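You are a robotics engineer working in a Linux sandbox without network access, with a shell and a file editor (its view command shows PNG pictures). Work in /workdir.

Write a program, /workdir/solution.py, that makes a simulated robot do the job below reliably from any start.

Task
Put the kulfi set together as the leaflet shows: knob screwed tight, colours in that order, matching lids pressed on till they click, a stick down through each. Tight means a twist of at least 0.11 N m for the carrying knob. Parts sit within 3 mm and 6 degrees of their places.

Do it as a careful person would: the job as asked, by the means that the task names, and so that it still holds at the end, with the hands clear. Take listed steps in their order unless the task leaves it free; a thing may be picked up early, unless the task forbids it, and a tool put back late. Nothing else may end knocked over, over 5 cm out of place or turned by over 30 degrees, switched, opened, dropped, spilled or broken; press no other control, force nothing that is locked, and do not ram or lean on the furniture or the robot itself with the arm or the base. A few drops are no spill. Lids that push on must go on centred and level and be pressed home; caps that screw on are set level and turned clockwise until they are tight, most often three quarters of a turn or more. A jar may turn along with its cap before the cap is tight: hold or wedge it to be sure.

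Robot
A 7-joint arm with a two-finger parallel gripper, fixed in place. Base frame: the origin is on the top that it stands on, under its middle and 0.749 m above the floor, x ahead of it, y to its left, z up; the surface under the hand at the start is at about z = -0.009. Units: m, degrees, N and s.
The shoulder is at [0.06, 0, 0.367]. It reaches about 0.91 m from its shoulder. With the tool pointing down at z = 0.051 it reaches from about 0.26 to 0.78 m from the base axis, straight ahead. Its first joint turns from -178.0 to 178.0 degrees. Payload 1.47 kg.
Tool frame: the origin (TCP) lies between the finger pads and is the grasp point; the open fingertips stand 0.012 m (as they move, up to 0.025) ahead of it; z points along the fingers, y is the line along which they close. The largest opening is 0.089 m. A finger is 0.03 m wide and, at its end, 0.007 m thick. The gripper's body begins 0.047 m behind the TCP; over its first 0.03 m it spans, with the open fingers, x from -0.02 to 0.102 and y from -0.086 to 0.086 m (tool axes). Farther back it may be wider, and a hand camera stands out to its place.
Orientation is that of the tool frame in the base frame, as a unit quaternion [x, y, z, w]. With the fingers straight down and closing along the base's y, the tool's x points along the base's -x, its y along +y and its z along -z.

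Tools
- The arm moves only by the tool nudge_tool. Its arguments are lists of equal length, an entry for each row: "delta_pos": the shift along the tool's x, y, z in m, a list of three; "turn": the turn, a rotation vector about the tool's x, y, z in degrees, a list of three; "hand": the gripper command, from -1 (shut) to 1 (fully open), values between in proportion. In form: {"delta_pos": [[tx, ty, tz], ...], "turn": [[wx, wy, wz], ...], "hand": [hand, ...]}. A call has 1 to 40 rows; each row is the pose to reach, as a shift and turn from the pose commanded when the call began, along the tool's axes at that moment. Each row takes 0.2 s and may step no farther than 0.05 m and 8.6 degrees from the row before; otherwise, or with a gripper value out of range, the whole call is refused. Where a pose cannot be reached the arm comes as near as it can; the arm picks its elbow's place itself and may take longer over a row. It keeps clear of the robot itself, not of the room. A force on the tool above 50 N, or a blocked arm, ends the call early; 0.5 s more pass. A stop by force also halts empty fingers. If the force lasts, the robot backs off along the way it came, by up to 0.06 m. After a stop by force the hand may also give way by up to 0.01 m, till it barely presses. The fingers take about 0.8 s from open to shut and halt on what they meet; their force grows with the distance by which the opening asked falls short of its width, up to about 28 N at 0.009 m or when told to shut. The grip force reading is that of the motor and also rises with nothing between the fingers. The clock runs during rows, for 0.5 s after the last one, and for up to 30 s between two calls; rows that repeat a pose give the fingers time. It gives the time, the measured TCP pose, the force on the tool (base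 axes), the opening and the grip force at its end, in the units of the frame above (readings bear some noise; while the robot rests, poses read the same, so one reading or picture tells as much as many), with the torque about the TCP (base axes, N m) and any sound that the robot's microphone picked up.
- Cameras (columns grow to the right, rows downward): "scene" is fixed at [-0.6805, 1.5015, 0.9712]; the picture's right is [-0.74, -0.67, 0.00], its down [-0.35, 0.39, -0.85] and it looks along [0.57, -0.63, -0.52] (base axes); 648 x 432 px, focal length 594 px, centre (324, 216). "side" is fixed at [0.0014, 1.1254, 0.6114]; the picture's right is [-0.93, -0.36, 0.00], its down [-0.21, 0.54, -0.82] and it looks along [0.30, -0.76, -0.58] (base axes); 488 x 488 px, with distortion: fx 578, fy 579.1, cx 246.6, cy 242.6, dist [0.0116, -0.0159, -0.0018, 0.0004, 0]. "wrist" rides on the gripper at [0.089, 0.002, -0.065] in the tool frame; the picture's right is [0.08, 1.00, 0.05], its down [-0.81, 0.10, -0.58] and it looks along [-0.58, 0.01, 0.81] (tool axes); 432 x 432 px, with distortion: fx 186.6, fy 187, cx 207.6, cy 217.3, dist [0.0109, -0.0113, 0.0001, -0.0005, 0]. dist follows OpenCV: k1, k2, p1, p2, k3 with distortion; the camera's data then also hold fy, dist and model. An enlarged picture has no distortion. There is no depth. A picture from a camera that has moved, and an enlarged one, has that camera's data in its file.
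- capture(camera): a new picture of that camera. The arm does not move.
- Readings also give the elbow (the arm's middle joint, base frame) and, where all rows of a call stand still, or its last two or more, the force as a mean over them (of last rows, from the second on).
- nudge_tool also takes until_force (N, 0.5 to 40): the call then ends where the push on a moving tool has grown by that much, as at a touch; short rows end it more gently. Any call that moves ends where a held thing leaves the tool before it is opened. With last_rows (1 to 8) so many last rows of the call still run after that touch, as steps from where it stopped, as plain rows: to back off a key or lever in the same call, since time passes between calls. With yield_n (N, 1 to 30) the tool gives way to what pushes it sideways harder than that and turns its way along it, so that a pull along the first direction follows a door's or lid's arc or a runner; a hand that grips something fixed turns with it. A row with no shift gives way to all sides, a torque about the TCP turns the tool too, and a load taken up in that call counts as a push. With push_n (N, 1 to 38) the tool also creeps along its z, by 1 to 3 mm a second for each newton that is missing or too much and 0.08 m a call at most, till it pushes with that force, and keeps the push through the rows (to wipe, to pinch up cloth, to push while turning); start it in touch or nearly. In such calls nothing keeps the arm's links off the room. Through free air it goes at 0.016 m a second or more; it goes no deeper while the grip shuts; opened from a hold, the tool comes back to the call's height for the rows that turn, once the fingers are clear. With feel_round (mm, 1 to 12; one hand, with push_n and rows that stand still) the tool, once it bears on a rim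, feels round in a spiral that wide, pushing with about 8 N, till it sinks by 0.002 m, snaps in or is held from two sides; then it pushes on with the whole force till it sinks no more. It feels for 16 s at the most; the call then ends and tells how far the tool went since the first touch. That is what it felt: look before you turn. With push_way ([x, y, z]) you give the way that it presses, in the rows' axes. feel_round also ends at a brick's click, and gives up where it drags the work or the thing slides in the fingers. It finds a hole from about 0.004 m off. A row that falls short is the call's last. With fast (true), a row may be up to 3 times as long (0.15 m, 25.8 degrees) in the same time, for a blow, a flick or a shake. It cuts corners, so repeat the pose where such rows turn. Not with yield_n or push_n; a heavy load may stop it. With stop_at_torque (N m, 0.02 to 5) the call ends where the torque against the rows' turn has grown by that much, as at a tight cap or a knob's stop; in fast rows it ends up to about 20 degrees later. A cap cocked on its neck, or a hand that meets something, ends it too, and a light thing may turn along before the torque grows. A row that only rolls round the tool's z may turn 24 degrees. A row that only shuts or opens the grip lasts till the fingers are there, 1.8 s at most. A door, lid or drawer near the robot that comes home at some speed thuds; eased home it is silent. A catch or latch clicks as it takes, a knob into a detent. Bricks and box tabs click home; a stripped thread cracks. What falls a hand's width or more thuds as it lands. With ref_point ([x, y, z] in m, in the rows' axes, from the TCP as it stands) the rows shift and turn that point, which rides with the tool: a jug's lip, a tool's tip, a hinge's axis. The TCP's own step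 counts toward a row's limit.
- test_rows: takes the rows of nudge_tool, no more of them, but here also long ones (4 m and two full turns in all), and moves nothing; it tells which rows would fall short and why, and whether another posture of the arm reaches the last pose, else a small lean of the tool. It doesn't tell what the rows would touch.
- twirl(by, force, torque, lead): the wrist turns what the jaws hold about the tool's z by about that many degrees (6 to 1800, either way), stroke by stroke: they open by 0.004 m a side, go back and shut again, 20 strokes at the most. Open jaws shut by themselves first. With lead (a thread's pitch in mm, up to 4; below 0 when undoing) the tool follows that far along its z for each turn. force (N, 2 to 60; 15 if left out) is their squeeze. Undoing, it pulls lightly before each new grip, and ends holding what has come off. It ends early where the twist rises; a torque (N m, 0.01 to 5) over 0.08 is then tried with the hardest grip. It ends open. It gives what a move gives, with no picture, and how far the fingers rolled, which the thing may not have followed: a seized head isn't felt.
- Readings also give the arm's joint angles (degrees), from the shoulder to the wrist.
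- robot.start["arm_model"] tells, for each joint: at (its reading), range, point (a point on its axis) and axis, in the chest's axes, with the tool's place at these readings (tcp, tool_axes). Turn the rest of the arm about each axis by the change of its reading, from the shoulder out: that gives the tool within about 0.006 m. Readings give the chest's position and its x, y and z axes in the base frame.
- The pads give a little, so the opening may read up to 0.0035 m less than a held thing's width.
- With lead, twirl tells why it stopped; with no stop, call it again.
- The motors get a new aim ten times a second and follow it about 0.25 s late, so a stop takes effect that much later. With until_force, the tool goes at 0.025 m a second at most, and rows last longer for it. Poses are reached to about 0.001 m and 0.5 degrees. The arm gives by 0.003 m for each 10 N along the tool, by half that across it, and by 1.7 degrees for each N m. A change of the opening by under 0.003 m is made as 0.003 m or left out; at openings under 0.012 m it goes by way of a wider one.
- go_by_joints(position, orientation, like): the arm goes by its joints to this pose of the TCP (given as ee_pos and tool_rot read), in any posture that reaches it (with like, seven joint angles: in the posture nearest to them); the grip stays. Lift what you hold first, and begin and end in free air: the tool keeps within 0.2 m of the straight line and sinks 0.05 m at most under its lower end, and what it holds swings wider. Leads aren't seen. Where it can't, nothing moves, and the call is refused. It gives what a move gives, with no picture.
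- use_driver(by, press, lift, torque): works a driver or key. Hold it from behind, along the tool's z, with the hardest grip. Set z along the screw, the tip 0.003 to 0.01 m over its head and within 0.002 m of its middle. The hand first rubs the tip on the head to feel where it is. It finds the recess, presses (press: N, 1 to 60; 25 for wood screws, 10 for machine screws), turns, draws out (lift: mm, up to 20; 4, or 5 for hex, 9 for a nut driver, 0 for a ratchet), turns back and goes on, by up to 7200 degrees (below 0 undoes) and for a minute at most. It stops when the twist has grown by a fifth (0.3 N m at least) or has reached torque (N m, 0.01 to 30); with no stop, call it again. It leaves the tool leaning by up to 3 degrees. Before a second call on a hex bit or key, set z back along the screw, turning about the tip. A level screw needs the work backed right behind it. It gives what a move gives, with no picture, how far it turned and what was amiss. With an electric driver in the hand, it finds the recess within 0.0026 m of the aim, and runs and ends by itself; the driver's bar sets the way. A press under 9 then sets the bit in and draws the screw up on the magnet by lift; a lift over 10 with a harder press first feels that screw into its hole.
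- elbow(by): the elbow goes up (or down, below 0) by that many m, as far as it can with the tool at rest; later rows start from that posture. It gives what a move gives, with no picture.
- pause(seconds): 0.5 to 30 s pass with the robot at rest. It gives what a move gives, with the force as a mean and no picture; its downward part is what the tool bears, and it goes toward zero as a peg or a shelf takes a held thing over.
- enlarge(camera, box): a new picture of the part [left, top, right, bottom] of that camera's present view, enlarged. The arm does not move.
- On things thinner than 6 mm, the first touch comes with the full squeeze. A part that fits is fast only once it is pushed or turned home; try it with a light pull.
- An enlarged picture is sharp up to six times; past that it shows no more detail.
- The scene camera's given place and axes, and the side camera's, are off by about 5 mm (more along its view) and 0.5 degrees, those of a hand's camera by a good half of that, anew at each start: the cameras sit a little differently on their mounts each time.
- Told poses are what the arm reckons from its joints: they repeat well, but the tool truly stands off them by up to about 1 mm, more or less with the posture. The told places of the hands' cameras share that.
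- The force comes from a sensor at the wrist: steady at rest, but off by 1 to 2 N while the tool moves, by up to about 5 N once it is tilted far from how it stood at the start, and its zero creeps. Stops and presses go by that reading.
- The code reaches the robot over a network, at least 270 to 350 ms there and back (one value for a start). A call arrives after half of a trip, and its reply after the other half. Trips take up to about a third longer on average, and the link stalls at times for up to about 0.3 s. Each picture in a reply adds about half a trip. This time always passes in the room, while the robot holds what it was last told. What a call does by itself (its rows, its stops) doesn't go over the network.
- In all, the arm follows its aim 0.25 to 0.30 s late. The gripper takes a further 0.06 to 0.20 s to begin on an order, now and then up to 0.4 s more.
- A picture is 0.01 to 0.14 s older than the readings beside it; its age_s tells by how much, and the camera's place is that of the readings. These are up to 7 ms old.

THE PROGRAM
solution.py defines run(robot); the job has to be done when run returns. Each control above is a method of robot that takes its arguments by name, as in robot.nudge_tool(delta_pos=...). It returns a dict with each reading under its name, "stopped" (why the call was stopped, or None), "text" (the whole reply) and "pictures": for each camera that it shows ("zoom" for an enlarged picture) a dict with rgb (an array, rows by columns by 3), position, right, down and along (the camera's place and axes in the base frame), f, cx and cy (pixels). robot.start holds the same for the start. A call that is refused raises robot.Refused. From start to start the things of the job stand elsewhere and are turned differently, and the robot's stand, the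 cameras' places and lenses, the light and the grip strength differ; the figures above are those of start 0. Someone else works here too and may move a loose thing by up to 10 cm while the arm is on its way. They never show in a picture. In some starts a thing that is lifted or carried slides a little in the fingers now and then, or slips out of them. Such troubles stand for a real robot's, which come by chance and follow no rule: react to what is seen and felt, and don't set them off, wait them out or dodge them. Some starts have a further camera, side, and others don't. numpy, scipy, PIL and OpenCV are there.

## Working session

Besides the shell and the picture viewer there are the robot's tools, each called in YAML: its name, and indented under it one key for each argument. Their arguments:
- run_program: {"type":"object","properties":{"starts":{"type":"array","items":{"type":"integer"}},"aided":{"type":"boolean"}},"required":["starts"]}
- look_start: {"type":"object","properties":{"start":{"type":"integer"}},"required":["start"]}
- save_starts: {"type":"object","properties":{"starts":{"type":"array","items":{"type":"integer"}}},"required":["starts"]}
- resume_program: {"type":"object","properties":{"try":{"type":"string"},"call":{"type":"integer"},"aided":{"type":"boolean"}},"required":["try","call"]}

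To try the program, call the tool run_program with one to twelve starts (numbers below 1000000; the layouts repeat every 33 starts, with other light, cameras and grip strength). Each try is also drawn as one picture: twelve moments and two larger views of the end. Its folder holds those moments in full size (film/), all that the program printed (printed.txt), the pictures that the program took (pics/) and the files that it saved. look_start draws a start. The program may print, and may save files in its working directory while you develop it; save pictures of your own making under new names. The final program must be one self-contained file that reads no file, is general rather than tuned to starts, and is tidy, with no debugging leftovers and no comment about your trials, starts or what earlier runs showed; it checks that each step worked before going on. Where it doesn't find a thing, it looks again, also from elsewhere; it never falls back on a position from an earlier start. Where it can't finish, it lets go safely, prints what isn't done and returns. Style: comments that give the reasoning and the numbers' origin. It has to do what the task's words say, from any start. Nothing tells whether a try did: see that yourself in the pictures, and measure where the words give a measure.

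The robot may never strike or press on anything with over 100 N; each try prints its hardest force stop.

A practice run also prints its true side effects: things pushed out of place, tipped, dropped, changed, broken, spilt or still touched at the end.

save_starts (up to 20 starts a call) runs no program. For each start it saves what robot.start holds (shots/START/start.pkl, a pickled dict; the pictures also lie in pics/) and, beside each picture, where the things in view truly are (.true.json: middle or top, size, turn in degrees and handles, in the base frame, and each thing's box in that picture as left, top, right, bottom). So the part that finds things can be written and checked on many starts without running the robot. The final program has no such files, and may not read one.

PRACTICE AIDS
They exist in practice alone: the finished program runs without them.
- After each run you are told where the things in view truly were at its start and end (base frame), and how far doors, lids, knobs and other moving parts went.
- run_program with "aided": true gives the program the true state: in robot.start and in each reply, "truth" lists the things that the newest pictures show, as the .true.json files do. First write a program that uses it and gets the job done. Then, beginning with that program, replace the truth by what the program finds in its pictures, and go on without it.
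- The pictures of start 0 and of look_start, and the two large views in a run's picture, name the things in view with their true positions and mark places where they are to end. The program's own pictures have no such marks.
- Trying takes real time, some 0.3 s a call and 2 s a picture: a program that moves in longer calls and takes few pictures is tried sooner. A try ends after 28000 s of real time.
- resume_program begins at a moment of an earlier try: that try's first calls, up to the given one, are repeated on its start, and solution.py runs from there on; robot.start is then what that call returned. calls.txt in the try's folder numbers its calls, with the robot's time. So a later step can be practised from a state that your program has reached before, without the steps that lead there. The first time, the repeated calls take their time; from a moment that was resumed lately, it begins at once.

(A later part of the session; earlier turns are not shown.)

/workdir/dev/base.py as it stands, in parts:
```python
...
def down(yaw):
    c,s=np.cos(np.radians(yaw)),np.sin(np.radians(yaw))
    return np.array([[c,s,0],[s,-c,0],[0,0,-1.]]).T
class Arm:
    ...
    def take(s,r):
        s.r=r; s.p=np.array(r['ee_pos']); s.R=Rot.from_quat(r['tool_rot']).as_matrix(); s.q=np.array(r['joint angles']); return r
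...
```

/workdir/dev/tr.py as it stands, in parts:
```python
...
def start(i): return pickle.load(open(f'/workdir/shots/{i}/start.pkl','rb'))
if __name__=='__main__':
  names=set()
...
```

run_program:
  starts: [1]
  aided: true

```text
start 1: the program ran to its end; ended at 160 s after 136 calls; force stops 0; side effects: none; picture: runs/005_start1/film.png
truly, at the start (base frame, m): kulfi stand middle [0.294, 0.12, 0.053], turned -90.0 degrees; pink kulfi mould middle [0.284, 0.292, 0.044], turned -31.0 degrees; bamboo stick middle [0.388, 0.341, 0.074], turned -130.0 degrees; green kulfi mould middle [0.047, 0.363, 0.04], turned -54.0 degrees; bamboo stick middle [0.36, 0.333, 0.074], turned -78.0 degrees; yellow kulfi mould middle [0.254, 0.375, 0.044], turned 168.0 degrees; bamboo stick middle [0.379, 0.385, 0.074], turned -132.0 degrees; pink kulfi mould middle [-0.051, 0.384, 0.04], turned -102.0 degrees; bamboo stick middle [0.351, 0.377, 0.074], turned -78.0 degrees; green kulfi mould middle [0.245, 0.473, 0.044], turned -56.0 degrees; bamboo stick middle [0.375, 0.428, 0.074], turned -78.0 degrees; yellow kulfi mould middle [0.169, 0.318, 0.044], turned -153.0 degrees; bamboo stick middle [0.341, 0.421, 0.074], turned -78.0 degrees; carrying knob middle [0.289, -0.126, 0.013], turned 172.0 degrees; pink mould lid middle [0.403, -0.159, 0.006], turned 163.0 degrees; green mould lid middle [0.369, -0.08, 0.006], turned -145.0 degrees
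truly, at the end (base frame, m): kulfi stand middle [0.294, 0.12, 0.053], turned -90.0 degrees; pink kulfi mould middle [0.284, 0.292, 0.044], turned -31.0 degrees; bamboo stick middle [0.388, 0.341, 0.074], turned -130.0 degrees; green kulfi mould middle [0.047, 0.363, 0.04], turned -54.0 degrees; bamboo stick middle [0.36, 0.333, 0.074], turned -78.0 degrees; yellow kulfi mould middle [0.254, 0.375, 0.044], turned 168.0 degrees; bamboo stick middle [0.379, 0.385, 0.074], turned -132.0 degrees; pink kulfi mould middle [-0.051, 0.384, 0.04], turned -102.0 degrees; bamboo stick middle [0.351, 0.377, 0.074], turned -78.0 degrees; green kulfi mould middle [0.245, 0.473, 0.044], turned -56.0 degrees; bamboo stick middle [0.375, 0.428, 0.074], turned -78.0 degrees; yellow kulfi mould middle [0.169, 0.318, 0.044], turned -153.0 degrees; bamboo stick middle [0.341, 0.421, 0.074], turned -78.0 degrees; carrying knob middle [0.289, -0.126, 0.013], turned 172.0 degrees; pink mould lid middle [0.403, -0.159, 0.006], turned 163.0 degrees; green mould lid middle [0.369, -0.08, 0.006], turned -145.0 degrees
rr [ 0.3 -0.8  0.1] [0.08 0.08 0.16] [-18.3  -1.   71.  149.7   1.6  30.6 141.5] [0.2, 0.0, 0.1] None 110.2 1.0 None
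go [0.284 0.292 0.25 ] err [-0.4  0.3  0.3] [-0.16 -0.32 -0.4 ] [ -5.6 -24.1  56.3 143.6  25.6  53.1 121.9] [0.0, -0.5, -0.7] None 112.4 1.0 None
go [0.284 0.292 0.25 ] err [ 0.3  0.2 -0.3] [-0.34  0.    0.11] [ 10.7 -17.3  41.1 143.9  14.4  50.5  41.2] [0.3, 0.0, 0.0] None 115.7 1.8 None
go [0.284 0.292 0.188] err [-0.1 -0.4 -0.3] [0.   0.23 0.34] [  8.1  -7.5  45.2 148.8   8.7  36.7  46.4] [0.1, 0.1, 0.0] None 117.2 0.8 None
go [0.284 0.292 0.25 ] err [0.  0.3 1.3] [ 0.46 -0.11 -0.11] [ 11.2 -17.9  40.5 144.3  15.5  50.2  40.1] [0.4, 0.0, 0.1] None 119.0 0.8 None
go [0.284 0.292 0.25 ] err [ 0.6 -0.3 -1.2] [ 0.24 -0.24 -0.32] [ 24.6 -14.6  27.4 144.3   8.8  49.4 -44.8] [0.0, 0.0, -0.1] None 122.3 1.8 None
go [0.284 0.292 0.158] err [-0.6  0.1 -0.1] [ 0.16 -0.    0.32] [ 22.9  -0.3  29.8 149.7   0.3  30.6 -37.3] [0.0, 0.1, 0.2] None 123.8 0.9 None
go [0.284 0.292 0.25 ] err [-0.9 -0.3  0.7] [-0.57 -0.08  0.16] [ 24.7 -15.5  27.7 144.8   8.8  49.1 -43.9] [0.2, 0.2, -0.1] None 125.8 1.0 None
go [0.284 0.292 0.25 ] err [ 1.   0.1 -0.2] [-0.11 -0.11  0.  ] [  9.6 -17.6  42.  144.   15.2  50.4  40.4] [0.4, -0.2, 0.0] None 129.2 1.8 None
go [0.15 0.35 0.25] err [-0.8  0.   0.2] [-0.23  0.11 -0.23] [ 21.2 -24.2  53.1 144.8  24.1  53.   56.5] [0.1, -0.1, -0.3] None 130.8 1.0 None
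go [0.15 0.35 0.25] err [0.9 0.1 0.4] [ 0.46 -0.23 -0.23] [ 21.5 -24.3  52.5 145.1  24.6  52.6  55.8] [0.5, -0.1, 0.3] None 131.9 0.8 None
grip 1 0.0888 0.1 [0.2, 0.1, 0.2] 133.1
go [0.15 0.35 0.25] err [ 0.1  0.  -0.2] [ 0.15 -0.06  0.33] [ 29.9 -20.4  44.7 145.2  18.6  51.2  16.2] [0.2, 0.0, 0.0] None 136.8 1.2 None
grip 1 0.0888 0.0 [0.2, 0.1, 0.0] 138.0
go [0.15 0.35 0.25] err [ 0.2  0.  -0.2] [-0.47 -0.07 -0.18] [ 29.7 -20.3  45.  145.   17.9  51.3  16.2] [0.0, 0.0, 0.0] None 140.7 0.7 None
grip -1 0.0 17.5 [0.0, -0.1, 0.0] 142.6
go [0.15 0.35 0.25] err [-0.3  0.1  0.5] [-0.21  0.09  0.03] [ 45.3 -17.1  29.9 145.8  11.1  49.5 -68. ] [0.4, 0.0, -0.2] None 147.7 2.5 None
grip -1 0.0 16.9 [0.4, -0.1, -0.2] 148.8
go [0.15 0.35 0.25] err [-0.4  0.  -0.3] [-0.21  0.09 -0.23] [ 45.3 -17.   29.9 145.9  11.1  49.3 -68.3] [0.1, 0.0, -0.1] None 151.5 0.9 None
grip 0 0.0446 0.1 [0.3, -0.1, -0.1] 153.2
go [0.15 0.35 0.25] err [-0.5  0.5  0.9] [-0.32  0.13 -0.23] [ 45.4 -17.2  29.9 145.8  11.1  49.5 -68.2] [0.0, 0.2, 0.2] None 156.1 0.7 None
grip 1 0.0888 0.1 [0.2, 0.0, 0.1] 157.8
```

```bash
cd /workdir/runs/005_start1; ls; cut -c1-230 printed.txt | head -90; cat > /workdir/dev/mont.py <<'E'
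import cv2,numpy as np,sys,glob,pickle
def mont(ims,out='/workdir/dev/m0.png',w=4,size=432,labels=None):
    T=[]
    for k,i in enumerate(ims):
        f=size/max(i.shape[:2]); j=cv2.resize(i,None,fx=f,fy=f,interpolation=cv2.INTER_AREA if f<1 else cv2.INTER_LINEAR)[:size,:size]
        if j.ndim==2: j=np.dstack([j]*3)
        t=np.zeros((size,size,3),np.uint8); t[:j.shape[0],:j.shape[1]]=j
        if labels: cv2.putText(t,str(labels[k]),(3,14),0,.5,(0,0,0),3);cv2.putText(t,str(labels[k]),(3,14),0,.5,(255,255,255),1)
        T.append(t)
    while len(T)%w: T.append(np.zeros_like(T[0]))
    cv2.imwrite(out,np.vstack([np.hstack(T[r:r+w]) for r in range(0,len(T),w)]))
if __name__=='__main__':
    fs=sys.argv[3:]; mont([cv2.imread(f) for f in fs],w=int(sys.argv[1]),size=int(sys.argv[2]),labels=[f.split('/')[-1] for f in fs])
E
cd /workdir/dev; python3 -c "
from mont import *
P=pickle.load(open('../runs/005_start1/pics.pkl','rb'))
mont([p['rgb'][...,::-1] for p in P[:16]],size=400)
mont([p['rgb'][...,::-1] for p in P[16:]],'m1.png',w=6,size=320)
"
```

```text
calls.txt
film
film.png
pics
pics.pkl
printed.txt
solution.py
/workdir/runs/005_start1 ['.link', 'solution.py', 'printed.txt', 'pics'] 2
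t: 3.0
ee_pos: [0.3441, 0.1203, 0.3003]
tool_rot: [0.284, 0.959, -0.002, 0.0]
force: [0.0, 0.1, 0.2]
moment: [-0.01, -0.01, -0.01]
finger_gap: 0.0888
gripper_force: 0.2
joint angles: [26.0, -30.6, -2.8, 149.6, -1.7, 61.1, -122.6]
elbow: [-0.0331, -0.0481, 0.646]
chest position: [-0.0, -0.0001, 0.367]
chest axes: [[1.0, 0.0, 0.0], [0.0, 1.0, 0.0], [0.0, 0.0, 1.0]]
go [0.294 0.12  0.26 ] err [ 0.  -0.1 -0.4] [ 0.01 -0.11 -0.25] [  36.7  -39.3   -9.5  161.8   -7.3   57.1 -159.2] [0.4, 0.2, 0.0] None 5.2 1.3 None
go [0.294 0.12  0.26 ] err [ 0.1 -0.1 -0.3] [ 0.01 -0.11 -0.02] [  36.6  -39.2   -9.5  161.7   -7.2   57.2 -159.1] [0.3, 0.2, 0.0] None 6.2 0.9 None
165 0 [0.3527 0.1501 0.095 ] every row is in reach
165 1 [0.2973 0.1859 0.095 ] every row is in reach
165 2 [0.2386 0.1558 0.095 ] every row is in reach
165 3 [0.2353 0.0899 0.095 ] every row is in reach
165 4 [0.2907 0.0541 0.095 ] every row is in reach
165 5 [0.3494 0.0842 0.095 ] every row is in reach
go [0.294 0.12  0.2  ] err [-0.5  0.2 -0.1] [ 0.17  0.43 -0.03] [  26.5  -29.9    0.5  167.4    0.9   42.8 -110.9] [-0.1, -0.1, 0.0] None 11.3 1.3 None
go [0.294 0.12  0.2  ] err [ 0.5 -0.4  0.2] [ 0.06 -0.15  0.07] [  26.3  -30.1    0.9  167.5    0.5   42.7 -110.4] [0.1, 0.1, -0.1] None 12.4 0.8 None
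110 0 [0.3527 0.1501 0.095 ] every row is in reach
110 1 [0.2973 0.1859 0.095 ] every row is in reach
110 2 [0.2386 0.1558 0.095 ] every row is in reach
110 3 [0.2353 0.0899 0.095 ] every row is in reach
110 4 [0.2907 0.0541 0.095 ] every row is in reach
110 5 [0.3494 0.0842 0.095 ] every row is in reach
go [0.294 0.12  0.26 ] err [-0.5  0.4  0.3] [-0.39  0.27  0.18] [ 14.9 -40.3  12.4 162.1   9.6  57.4 -62.7] [0.1, 0.1, 0.0] None 17.6 1.4 None
go [0.294 0.12  0.26 ] err [-0.4 -0.6 -0.3] [0.25 0.06 0.01] [ 14.7 -39.4  12.2 161.6   9.4  57.8 -63. ] [0.4, 0.0, -0.1] None 18.9 0.9 None
55 0 [0.3527 0.1501 0.095 ] every row is in reach
55 1 [0.2973 0.1859 0.095 ] every row is in reach
55 2 [0.2386 0.1558 0.095 ] every row is in reach
55 3 [0.2353 0.0899 0.095 ] every row is in reach
55 4 [0.2907 0.0541 0.095 ] every row is in reach
55 5 [0.3494 0.0842 0.095 ] every row is in reach
go [0.294 0.12  0.2  ] err [ 0.4 -0.1  0.1] [-0.11 -0.03 -0.03] [  4.8 -32.6  25.8 167.   19.4  44.5 -14.2] [0.1, -0.2, -0.1] None 24.2 1.5 None
go [0.294 0.12  0.2  ] err [-0.3  0.8 -0.1] [-0.22 -0.05 -0.03] [  4.9 -32.6  26.  167.   19.4  44.6 -14. ] [0.1, 0.3, -0.1] None 25.3 0.8 None
0 0 [0.3527 0.1501 0.095 ] every row is in reach
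0 1 [0.2973 0.1859 0.095 ] every row is in reach
0 2 [0.2386 0.1558 0.095 ] every row is in reach
0 3 [0.2353 0.0899 0.095 ] every row is in reach
0 4 [0.2907 0.0541 0.095 ] every row is in reach
0 5 [0.3494 0.0842 0.095 ] every row is in reach
go [0.294 0.12  0.26 ] err [ 0.3 -0.4  0.3] [0.25 0.06 0.17] [ -6.4 -45.5  32.7 160.8  26.   62.1  33. ] [0.0, 0.0, 0.1] None 30.6 1.4 None
go [0.294 0.12  0.26 ] err [0.1 0.  0.1] [-0.25 -0.06 -0.08] [ -6.6 -45.1  33.  160.4  25.7  62.3  33.2] [-0.1, 0.1, 0.0] None 31.7 0.8 None
-55 0 [0.3527 0.1501 0.095 ] every row is in reach
-55 1 [0.2973 0.1859 0.095 ] every row is in reach
-55 2 [0.2386 0.1558 0.095 ] every row is in reach
-55 3 [0.2353 0.0899 0.095 ] every row is in reach
-55 4 [0.2907 0.0541 0.095 ] every row is in reach
-55 5 [0.3494 0.0842 0.095 ] every row is in reach
go [0.294 0.12  0.2  ] err [-0.4  0.2 -0.2] [ 0.    0.   -0.07] [-13.6 -40.   46.3 165.6  36.8  50.9  82.7] [0.4, 0.2, 0.2] None 36.8 1.3 None
go [0.294 0.12  0.2  ] err [-0.4  0.1  0. ] [ 0.16  0.01 -0.23] [-13.5 -40.1  46.3 165.6  36.8  50.9  82.5] [0.0, 0.0, 0.2] None 37.9 0.8 None
-110 0 [0.3527 0.1501 0.095 ] every row is in reach
-110 1 [0.2973 0.1859 0.095 ] every row is in reach
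-110 2 [0.2386 0.1558 0.095 ] every row is in reach
-110 3 [0.2353 0.0899 0.095 ] every row is in reach
-110 4 [0.2907 0.0541 0.095 ] every row is in reach
-110 5 [0.3494 0.0842 0.095 ] every row is in reach
go [0.294 0.12  0.26 ] err [ 1.  -0.9  0. ] [-0.32 -0.12  0.57] [-15.4 -49.5  40.4 159.8  33.   65.9 137. ] [0.3, 0.1, 0.2] None 43.1 1.4 None
go [0.294 0.12  0.26 ] err [-0.3  0.5  0.3] [ 0.21  0.08 -0.41] [-14.9 -49.9  40.7 159.8  32.8  66.  136.8] [0.0, 0.0, 0.2] None 44.2 0.8 None
-165 0 [0.3527 0.1501 0.095 ] every row is in reach
-165 1 [0.2973 0.1859 0.095 ] every row is in reach
-165 2 [0.2386 0.1558 0.095 ] every row is in reach
-165 3 [0.2353 0.0899 0.095 ] would fall short: row 5 (row 5: the arm would meet the robot's body; short by 0.024 m and 0.0 degrees; another posture of the arm reaches the last pose)
-165 4 [0.2907 0.0541 0.095 ] every row is in reach
-165 5 [0.3494 0.0842 0.095 ] every row is in reach
go [0.294 0.12  0.25 ] err [-0.2 -0.7 -0.5] [-0.1  -0.21 -0.13] [  2.9 -40.7  24.5 162.3  19.   57.4  64.1] [0.2, 0.3, -0.2] None 50.1 1.7 None
go [0.294 0.12  0.25 ] err [-0.2  0.  -0.6] [-0.05  0.22 -0.03] [ 19.5 -38.1   7.9 163.1   6.   54.8  -4.9] [0.1, 0.0, 0.2] None 53.0 2.0 None
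go [ 0.289 -0.126  0.25 ] err [-0.4  0.2  0.6] [-0.24 -0.08  0.4 ] [-32.4 -38.    3.7 162.9   2.7  55.5  59.4] [-0.1, 0.0, 0.0] None 56.9 2.1 None
go [ 0.289 -0.126  0.096] err [ 0.7 -0.1  1. ] [ 0.08 -0.08 -0.16] [-33.3  -2.8   4.9 170.7   1.6  12.1  59.8] [0.0, -0.3, 0.2] None 58.6 1.1 None
go [ 0.289 -0.126  0.25 ] err [-0.6  1.3 -1.1] [-0.    0.32 -0.16] [-32.2 -38.6   4.  163.6   2.7  54.8  59.1] [0.4, 0.0, 0.0] None 60.9 1.1 None
go [ 0.289 -0.126  0.25 ] err [-0.2 -0.4  0. ] [-0.11  0.    0.23] [-13.9 -39.4 -15.4 162.9 -11.8  55.9 -19. ] [0.2, 0.1, -0.2] None 64.2 2.0 None
go [ 0.289 -0.126  0.126] err [0.3 0.2 0.7] [ 0.   -0.11  0.23] [-11.9 -12.8 -20.4 170.7 -12.2  21.8 -20.3] [0.2, 0.0, 0.1] None 65.9 1.1 None
go [ 0.289 -0.126  0.25 ] err [-0.1 -0.5 -0.1] [ 0.    0.11 -0.34] [-13.8 -39.4 -15.7 163.  -11.9  55.9 -19.5] [-0.1, -0.1, -0.2] None 68.2 1.1 None
go [ 0.289 -0.126  0.25 ] err [ 0.2 -0.4  0. ] [0.   0.16 0.16] [  4.7 -44.5 -33.9 161.8 -26.6  60.3 -96.9] [-0.1, 0.1, 0.1] None 71.5 1.9 None
go [ 0.289 -0.126  0.096] err [-0.7  1.1  0.3] [ 0.16  0.32 -0.  ] [  21.6   -4.3  -55.1  170.4  -15.5   12.8 -108.3] [0.4, -0.1, 0.0] None 73.2 1.2 None
go [ 0.289 -0.126  0.25 ] err [ 0.   0.1 -0.1] [-0.32 -0.32 -0.08] [  5.5 -45.5 -34.5 162.2 -27.9  60.5 -95.9] [0.5, 0.2, 0.0] None 75.5 1.1 None
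go [ 0.289 -0.126  0.25 ] err [ 0.4  0.2 -0.6] [ 0.   -0.23 -0.23] [-13.1 -39.  -16.  162.7 -12.2  56.  -18.9] [0.2, -0.1, -0.1] None 78.8 2.0 None
go [ 0.403 -0.159  0.25 ] err [ 0.2 -0.3  0.4] [-0.08 -0.24  0.16] [-24.1 -11.2  -0.9 142.4  -0.1  49.   65.2] [0.1, 0.1, 0.1] None 82.2 2.0 None
go [ 0.403 -0.159  0.082] err [-0.5  0.  -0.4] [0. 0. 0.] [-23.6  15.8  -1.2 147.7   1.1  16.5  64.3] [-0.2, 0.5, -0.2] None 84.1 1.0 None
go [ 0.403 -0.159  0.25 ] err [ 0.  -0.1  0.6] [0.24 0.08 0.  ] [-22.6 -11.6  -2.2 142.8  -0.6  48.5  65.7] [0.2, 0.2, 0.0] None 86.7 1.3 None
go [ 0.403 -0.159  0.25 ] err [ 0.   0.  -0.2] [-0.23  0.   -0.34] [-13.4 -11.6 -11.2 142.7  -3.3  48.7 -22.5] [0.2, 0.1, 0.0] None 90.0 1.9 None
go [ 0.403 -0.159  0.112] err [-0.1 -0.2  0.6] [ 0.   -0.34  0.46] [-13.2   9.9 -10.9 147.9   4.4  22.7 -27.6] [0.3, -0.5, 0.8] None 91.7 1.1 None
go [ 0.403 -0.159  0.25 ] err [-1.4  0.4 -1.3] [ 0.23  0.46 -0.11] [-12.9 -12.  -12.  143.3  -2.9  48.2 -22.8] [0.1, 0.2, 0.0] None 94.0 1.0 None
go [ 0.403 -0.159  0.25 ] err [0.7 0.4 0.3] [ 0.08 -0.24 -0.08] [  -3.3  -12.1  -21.1  142.5   -6.1   49.  -110. ] [0.0, -0.1, 0.2] None 97.3 1.7 None
go [ 0.403 -0.159  0.082] err [-0.4  0.  -0.2] [0.16 0.32 0.08] [  -6.5   16.6  -15.7  147.1   15.4   17.8 -126.3] [0.2, 0.0, 0.1] None 99.1 1.3 None
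go [ 0.403 -0.159  0.25 ] err [-0.1  0.3  1.3] [ 0.  0. -0.] [  -3.1  -12.4  -21.4  142.6   -5.9   49.1 -110.1] [0.0, 0.1, -0.3] None 101.8 1.4 None
go [ 0.403 -0.159  0.25 ] err [-0.2  0.  -1.2] [ 0.   -0.11  0.23] [-12.5 -11.5 -12.1 142.7  -3.3  48.6 -22.1] [0.3, 0.0, 0.1] None 105.0 1.9 None
```

View /workdir/dev/m0.png

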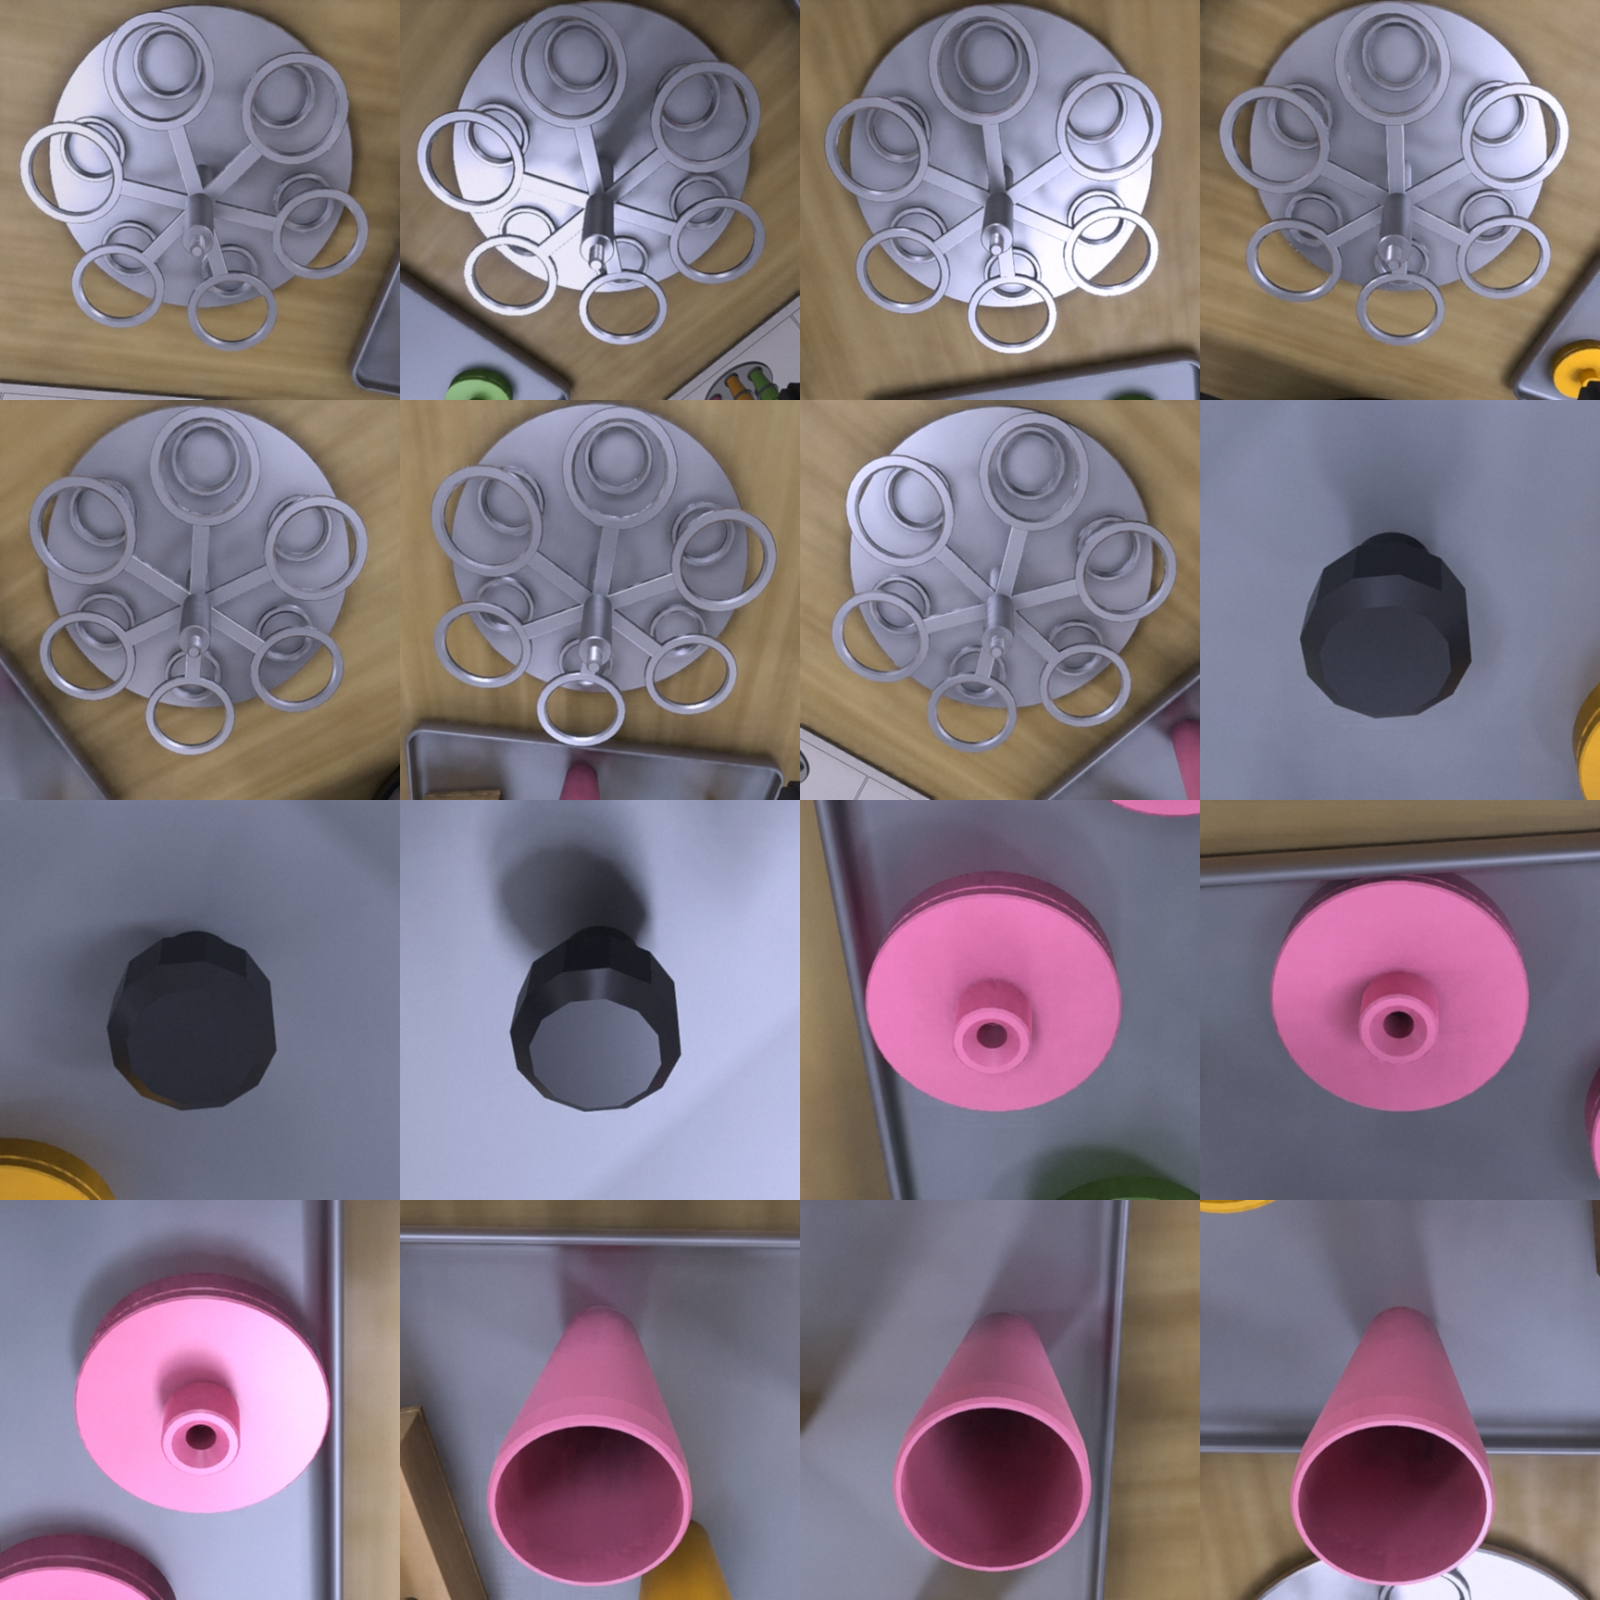

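View /workdir/dev/m1.png

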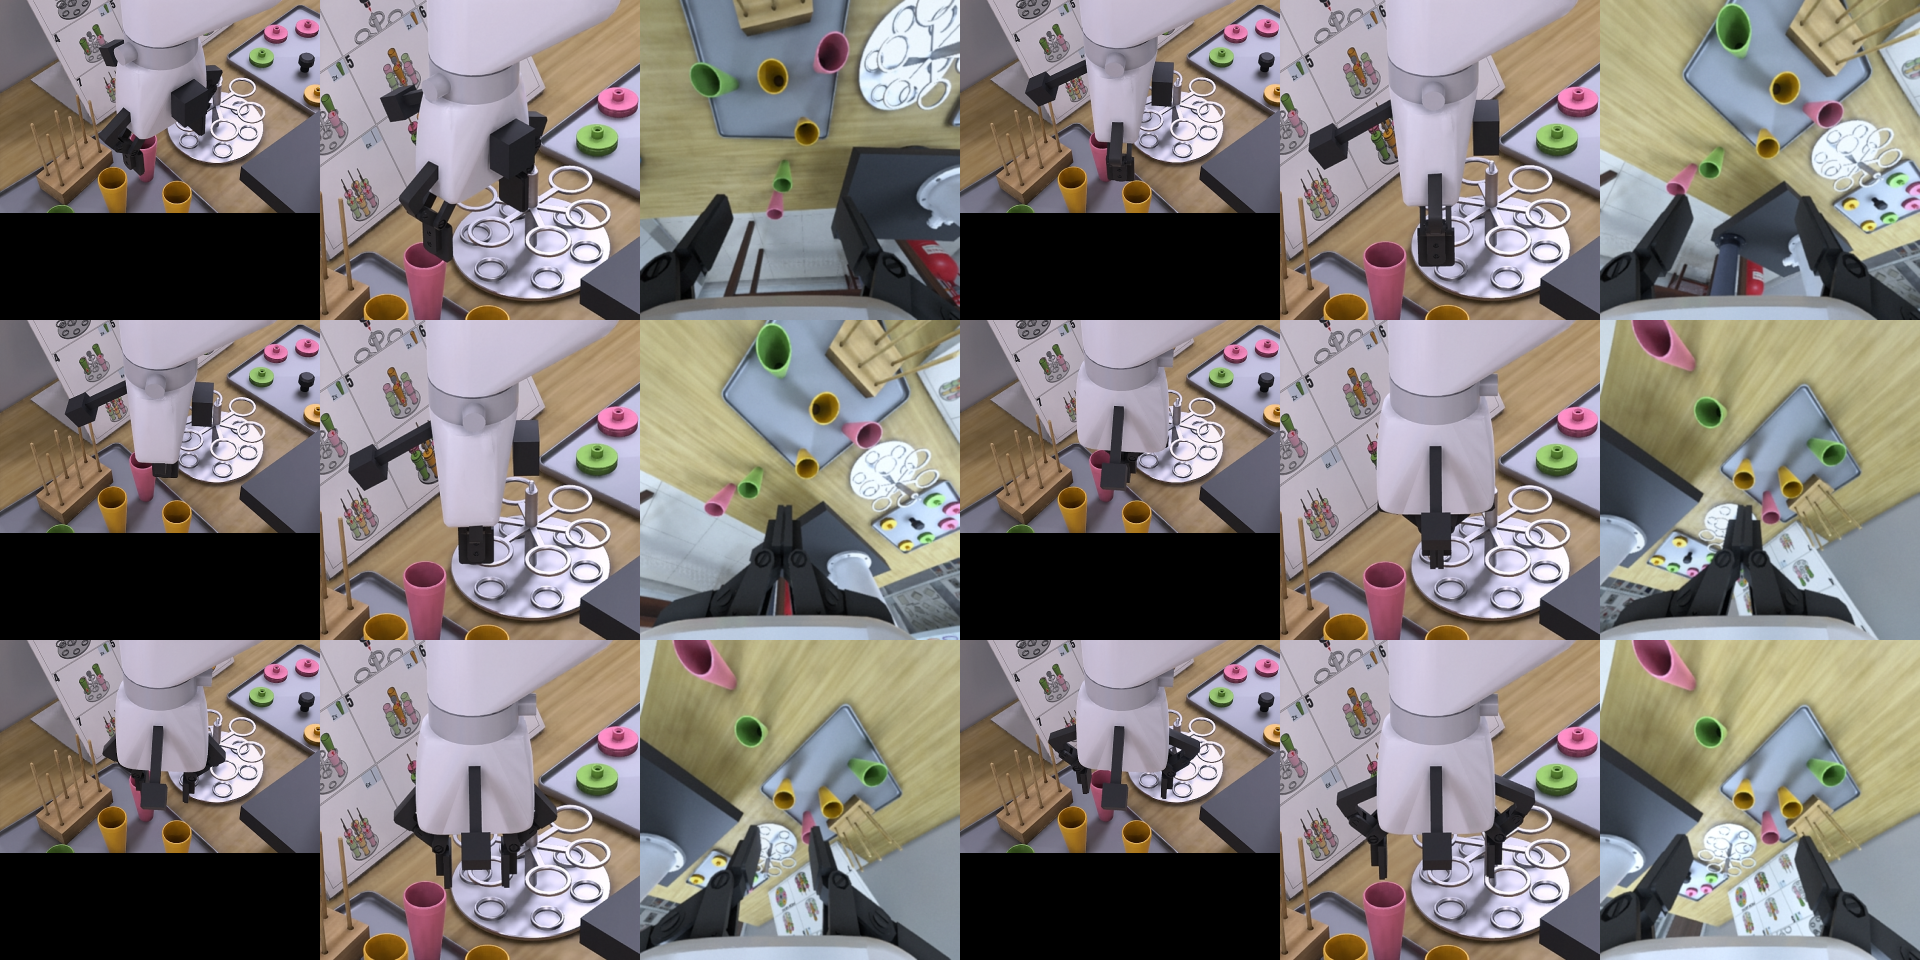

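```bash
cd /workdir/dev; ls; python3 -c "
import pickle,numpy as np
from scipy.spatial.transform import Rotation as Rot
np.set_printoptions(precision=2,suppress=True,linewidth=200)
P=pickle.load(open('../runs/005_start1/pics.pkl','rb'))
for p in P:
    if p['cam']!='wrist': continue
    C=np.array([p['right'],p['down'],p['along']]).T
    print(p['tag'],p['R'].T@(p['position']-p['p'])*1000,Rot.from_matrix(p['R'].T@C).as_rotvec(degrees=True),p['f'],p['cx'],p['cy'],p['age_s'])
"
```

```text
base.py
m0.png
m1.png
m2.png
mont.py
tr.py
stand [ 85.66   3.97 -64.57] [-22.63 -20.73  86.63] 591.7 237.2 324.3 0.104
stand [ 85.52   3.81 -65.03] [-22.69 -20.74  86.64] 484.9 235.6 266.9 0.086
stand [ 86.14   3.78 -64.72] [-22.72 -20.74  86.57] 591.4 234.9 324.1 0.109
stand [ 85.64   3.91 -64.97] [-22.75 -20.61  86.63] 485.1 235.4 264.7 0.112
stand [ 85.86   4.2  -64.47] [-22.68 -20.57  86.74] 592.9 239.3 324.1 0.081
stand [ 86.03   3.7  -64.5 ] [-22.72 -20.53  86.67] 485.4 235.9 264.9 0.109
stand [ 86.11   3.67 -64.39] [-22.61 -20.73  86.65] 593.7 237.1 323.7 0.099
knob [ 85.7    4.35 -64.13] [-22.54 -20.62  86.64] 921.5 257.3 180.6 0.088
knob [ 85.59   3.66 -64.77] [-22.77 -20.33  86.66] 1064.1 262.5 255.1 0.084
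knob [ 85.47   4.02 -64.33] [-23.1  -20.76  86.67] 921.5 256.7 170.9 0.104
lid [ 86.    3.8 -65.3] [-22.41 -20.68  86.66] 879.6 263.6 159.8 0.082
lid [ 84.95   3.42 -64.41] [-22.79 -20.46  86.68] 1028.0 264.3 241.1 0.1
lid [ 86.17   3.7  -64.62] [-22.85 -20.78  86.71] 881.2 257.4 158.0 0.088
kulfi mould [ 85.6    3.97 -64.48] [-22.56 -20.69  86.71] 775.9 249.1 241.7 0.082
kulfi mould [ 85.58   3.79 -64.86] [-22.63 -20.58  86.6 ] 875.4 254.3 297.8 0.093
kulfi mould [ 85.72   3.53 -65.01] [-22.91 -20.59  86.71] 773.2 247.2 244.6 0.082
fingers [ 85.93   4.06 -64.67] [-22.83 -20.49  86.77] 172.2 208.1 212.7 0.104
fingers [ 85.8    3.72 -64.7 ] [-22.9  -20.65  86.63] 172.2 208.1 212.7 0.094
fingers [ 86.32   3.91 -64.68] [-22.77 -20.72  86.62] 172.2 208.1 212.7 0.099
fingers [ 85.89   3.7  -64.75] [-22.77 -20.79  86.65] 172.2 208.1 212.7 0.097
fingers [ 85.66   3.87 -64.66] [-22.85 -20.84  86.66] 172.2 208.1 212.7 0.085
fingers [ 85.91   4.02 -64.58] [-22.77 -20.86  86.71] 172.2 208.1 212.7 0.09
```

```bash
cd /workdir; cat dev/base.py > solution.py; cat >> solution.py <<'E'
def run(robot):
    a=Arm(robot); T=robot.start['truth']
    p=np.array([.12,.55,.25]); R=down(90)
    r=a.take(robot.go_by_joints(position=p.tolist(),orientation=Rot.from_matrix(R).as_quat().tolist(),like=[80,0,0,125,0,55,0]))
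    C=[p,R]
    def show(tag,r):
        a.take(r)
        print(tag.ljust(12),r['t'],((a.p-C[0])*1000).round(1),Rot.from_matrix(C[1].T@a.R).as_rotvec(degrees=True).round(2),r['force'],r.get('mean force'),r['moment'],r['finger_gap'],r['gripper_force'],r['stopped'],a.p[2])
    def mv(tag,d,w=[0,0,0],n=1,still=0,h=-1,**k):
        d=np.array(d,float); w=np.array(w,float)
        fr=[(i+1)/n for i in range(n)]+[1]*still
        t=time.time()
        r=robot.nudge_tool(delta_pos=[(d*f).tolist() for f in fr],turn=[(w*f).tolist() for f in fr],hand=[h]*len(fr),**k)
        C[0]=C[0]+C[1]@d; C[1]=C[1]@Rot.from_rotvec(w,degrees=True).as_matrix()
        show(tag,r); return r
    def wait(n=2):
        for i in range(n): show('  pause',robot.pause(seconds=.5))
    show('joints',r); wait(4)
    mv('shut',[0,0,0]); wait()
    mv('down',[0,0,.1],n=3); wait(3)
    mv('up still',[0,0,-.1],n=3,still=3); wait()
    mv('down slow',[0,0,.1],n=10); wait()
    mv('turn',[0,0,0],[0,0,40],n=5); wait()
    mv('turn',[0,0,0],[0,0,-40],n=2); wait()
    for i in range(5): mv('small',[.0003,0,0]); wait(1)
    for i in range(5): mv('small',[-.0003,0,0]); wait(1)
    for i in range(4): mv('smally',[0,.0003,0]); wait(1)
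    for i in range(4): mv('none',[0,0,0])
    for i in range(3):
        w=robot.capture(camera='wrist')['pictures']['wrist']; print(w['position'],w['along'],w['right'])
    mv('down',[0.05,0,.11],n=3); wait()
    r=mv('touch',[0,0,.04],n=4,until_force=3); print(r['text']); wait()
    mv('none',[0,0,0]); wait(1)
    mv('up',[0,0,-.01]); wait(1)
    r=mv('touch',[0,0,.02],n=20,until_force=2); print(r['text']); wait()
    mv('up',[0,0,-.005]); wait(1)
    r=mv('push',[0,0,0],n=10,push_n=10); print(r['text']); wait()
    r=mv('push',[0,0,0],n=10,push_n=35); print(r['text']); wait()
    mv('none',[0,0,0]); wait(1)
    mv('up',[0,0,-.005]); wait(1)
    mv('up',[0,0,-.005]); wait(1)
    mv('up',[0,0,-.02]); wait(1)
    for g in [.005,.015,.03,.045,.06,.075,.089]:
        h=g/.089*2-1
        mv('grip',[0,0,0],h=h)
        r=mv('touch',[0,0,.04],n=20,until_force=2,h=h); wait(1)
        mv('up',[0,0,-.008],h=h)
    mv('up',[0,0,-.1],n=3,h=1)
E
```

```text
(no output)
```

run_program:
  starts: [1]
  aided: true

```text
start 1: the program ran to its end; ended at 171 s after 117 calls; force stops 0; side effects: none; picture: runs/006_start1/film.png
truly, at the start (base frame, m): kulfi stand middle [0.294, 0.12, 0.053], turned -90.0 degrees; pink kulfi mould middle [0.284, 0.292, 0.044], turned -31.0 degrees; bamboo stick middle [0.388, 0.341, 0.074], turned -130.0 degrees; green kulfi mould middle [0.047, 0.363, 0.04], turned -54.0 degrees; bamboo stick middle [0.36, 0.333, 0.074], turned -78.0 degrees; yellow kulfi mould middle [0.254, 0.375, 0.044], turned 168.0 degrees; bamboo stick middle [0.379, 0.385, 0.074], turned -132.0 degrees; pink kulfi mould middle [-0.051, 0.384, 0.04], turned -102.0 degrees; bamboo stick middle [0.351, 0.377, 0.074], turned -78.0 degrees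; green kulfi mould middle [0.245, 0.473, 0.044], turned -56.0 degrees; bamboo stick middle [0.375, 0.428, 0.074], turned -78.0 degrees; yellow kulfi mould middle [0.169, 0.318, 0.044], turned -153.0 degrees; bamboo stick middle [0.341, 0.421, 0.074], turned -78.0 degrees; carrying knob middle [0.289, -0.126, 0.013], turned 172.0 degrees; pink mould lid middle [0.403, -0.159, 0.006], turned 163.0 degrees; green mould lid middle [0.369, -0.08, 0.006], turned -145.0 degrees
truly, at the end (base frame, m): kulfi stand middle [0.294, 0.12, 0.053], turned -90.0 degrees; pink kulfi mould middle [0.284, 0.292, 0.044], turned -31.0 degrees; bamboo stick middle [0.388, 0.341, 0.074], turned -130.0 degrees; green kulfi mould middle [0.047, 0.363, 0.04], turned -54.0 degrees; bamboo stick middle [0.36, 0.333, 0.074], turned -78.0 degrees; yellow kulfi mould middle [0.254, 0.375, 0.044], turned 168.0 degrees; bamboo stick middle [0.379, 0.385, 0.074], turned -132.0 degrees; pink kulfi mould middle [-0.051, 0.384, 0.04], turned -102.0 degrees; bamboo stick middle [0.351, 0.377, 0.074], turned -78.0 degrees; green kulfi mould middle [0.245, 0.473, 0.044], turned -56.0 degrees; bamboo stick middle [0.375, 0.428, 0.074], turned -78.0 degrees; yellow kulfi mould middle [0.169, 0.318, 0.044], turned -153.0 degrees; bamboo stick middle [0.341, 0.421, 0.074], turned -78.0 degrees; carrying knob middle [0.289, -0.126, 0.013], turned 172.0 degrees; pink mould lid middle [0.403, -0.159, 0.006], turned 163.0 degrees; green mould lid middle [0.369, -0.08, 0.006], turned -145.0 degrees
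orce on the tool changed by as much as was asked; the commanded pose now lies on the row's line, as far along as the tool got 0.0148
  pause      148.4 [  0.2  -0.4 125.8] [-0.08  0.08  0.  ] [0.3, -0.1, 0.4] [0.3, -0.02, 0.38] [0.0, 0.02, 0.0] 0.0449 0.0 None 0.0148
up           149.5 [ -0.1  -0.  125.3] [-0.08  0.08  0.  ] [0.2, -0.1, 0.2] None [0.01, 0.02, -0.01] 0.0449 0.0 None 0.0223
grip         151.0 [ -0.2  -0.3 125.6] [-0.08  0.08  0.  ] [0.2, 0.0, 0.0] [0.1, -0.09, -0.05] [0.0, 0.02, 0.01] 0.0601 0.1 None 0.0226
touch        153.4 [  0.5   0.1 155.3] [-0.08  0.08  0.  ] [0.2, -0.3, 0.5] None [-0.02, 0.05, 0.01] 0.0601 0.1 stopped in row 7: the force on the tool changed by as much as was asked; the commanded pose now lies on the row's line, as far along as the tool got 0.0123
  pause      154.8 [  0.5   0.1 155.3] [-0.08  0.08  0.  ] [0.2, -0.1, 0.5] [0.17, -0.24, 0.46] [-0.03, 0.06, 0.01] 0.0601 0.1 None 0.0123
up           155.9 [  0.4  -0.3 155.4] [-0.08  0.08  0.  ] [0.1, 0.0, -0.1] None [0.0, 0.02, 0.0] 0.0601 0.0 None 0.0204
grip         157.2 [  0.5  -0.2 155.3] [-0.08  0.08  0.  ] [0.2, 0.1, -0.1] [0.17, 0.03, -0.09] [-0.01, 0.02, 0.0] 0.0749 0.2 None 0.0203
touch        159.7 [  0.   -0.  183.5] [-0.08  0.08  0.  ] [0.4, 0.2, 0.3] None [-0.02, 0.06, 0.0] 0.0749 0.4 stopped in row 8: the force on the tool changed by as much as was asked; the commanded pose now lies on the row's line, as far along as the tool got 0.0085
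  pause      161.1 [  0.   -0.  183.5] [-0.08  0.08  0.  ] [0.4, 0.0, 0.1] [0.32, 0.16, 0.15] [0.0, 0.07, 0.0] 0.0749 0.5 None 0.0085
up           162.2 [ -0.1  -0.8 182.9] [-0.08  0.08  0.  ] [0.1, 0.1, -0.2] None [-0.03, 0.01, 0.01] 0.0749 0.1 None 0.0159
grip         163.7 [ -0.4  -0.4 183.3] [-0.08  0.08  0.  ] [0.5, 0.1, 0.1] [0.23, 0.08, 0.03] [-0.02, 0.06, 0.02] 0.0888 0.0 None 0.0163
touch        166.2 [ -0.1   0.6 210.5] [-0.08  0.08  0.  ] [0.1, 0.3, 0.3] None [-0.02, 0.04, 0.0] 0.0888 0.2 stopped in row 8: the force on the tool changed by as much as was asked; the commanded pose now lies on the row's line, as far along as the tool got 0.0035
  pause      167.6 [  0.    0.5 210.6] [-0.08  0.08  0.  ] [0.2, 0.2, -0.1] [0.2, 0.2, 0.17] [-0.04, 0.03, 0.0] 0.0888 0.3 None 0.0036
up           168.7 [ -0.3  -0.9 209.9] [-0.08  0.08  0.  ] [0.2, 0.1, 0.0] None [-0.02, 0.02, 0.0] 0.0888 0.0 None 0.0109
up           170.3 [  0.4   0.1 210.6] [-0.08  0.24  0.  ] [0.1, 0.0, 0.1] None [-0.01, 0.01, 0.0] 0.0888 0.0 None 0.1116
```

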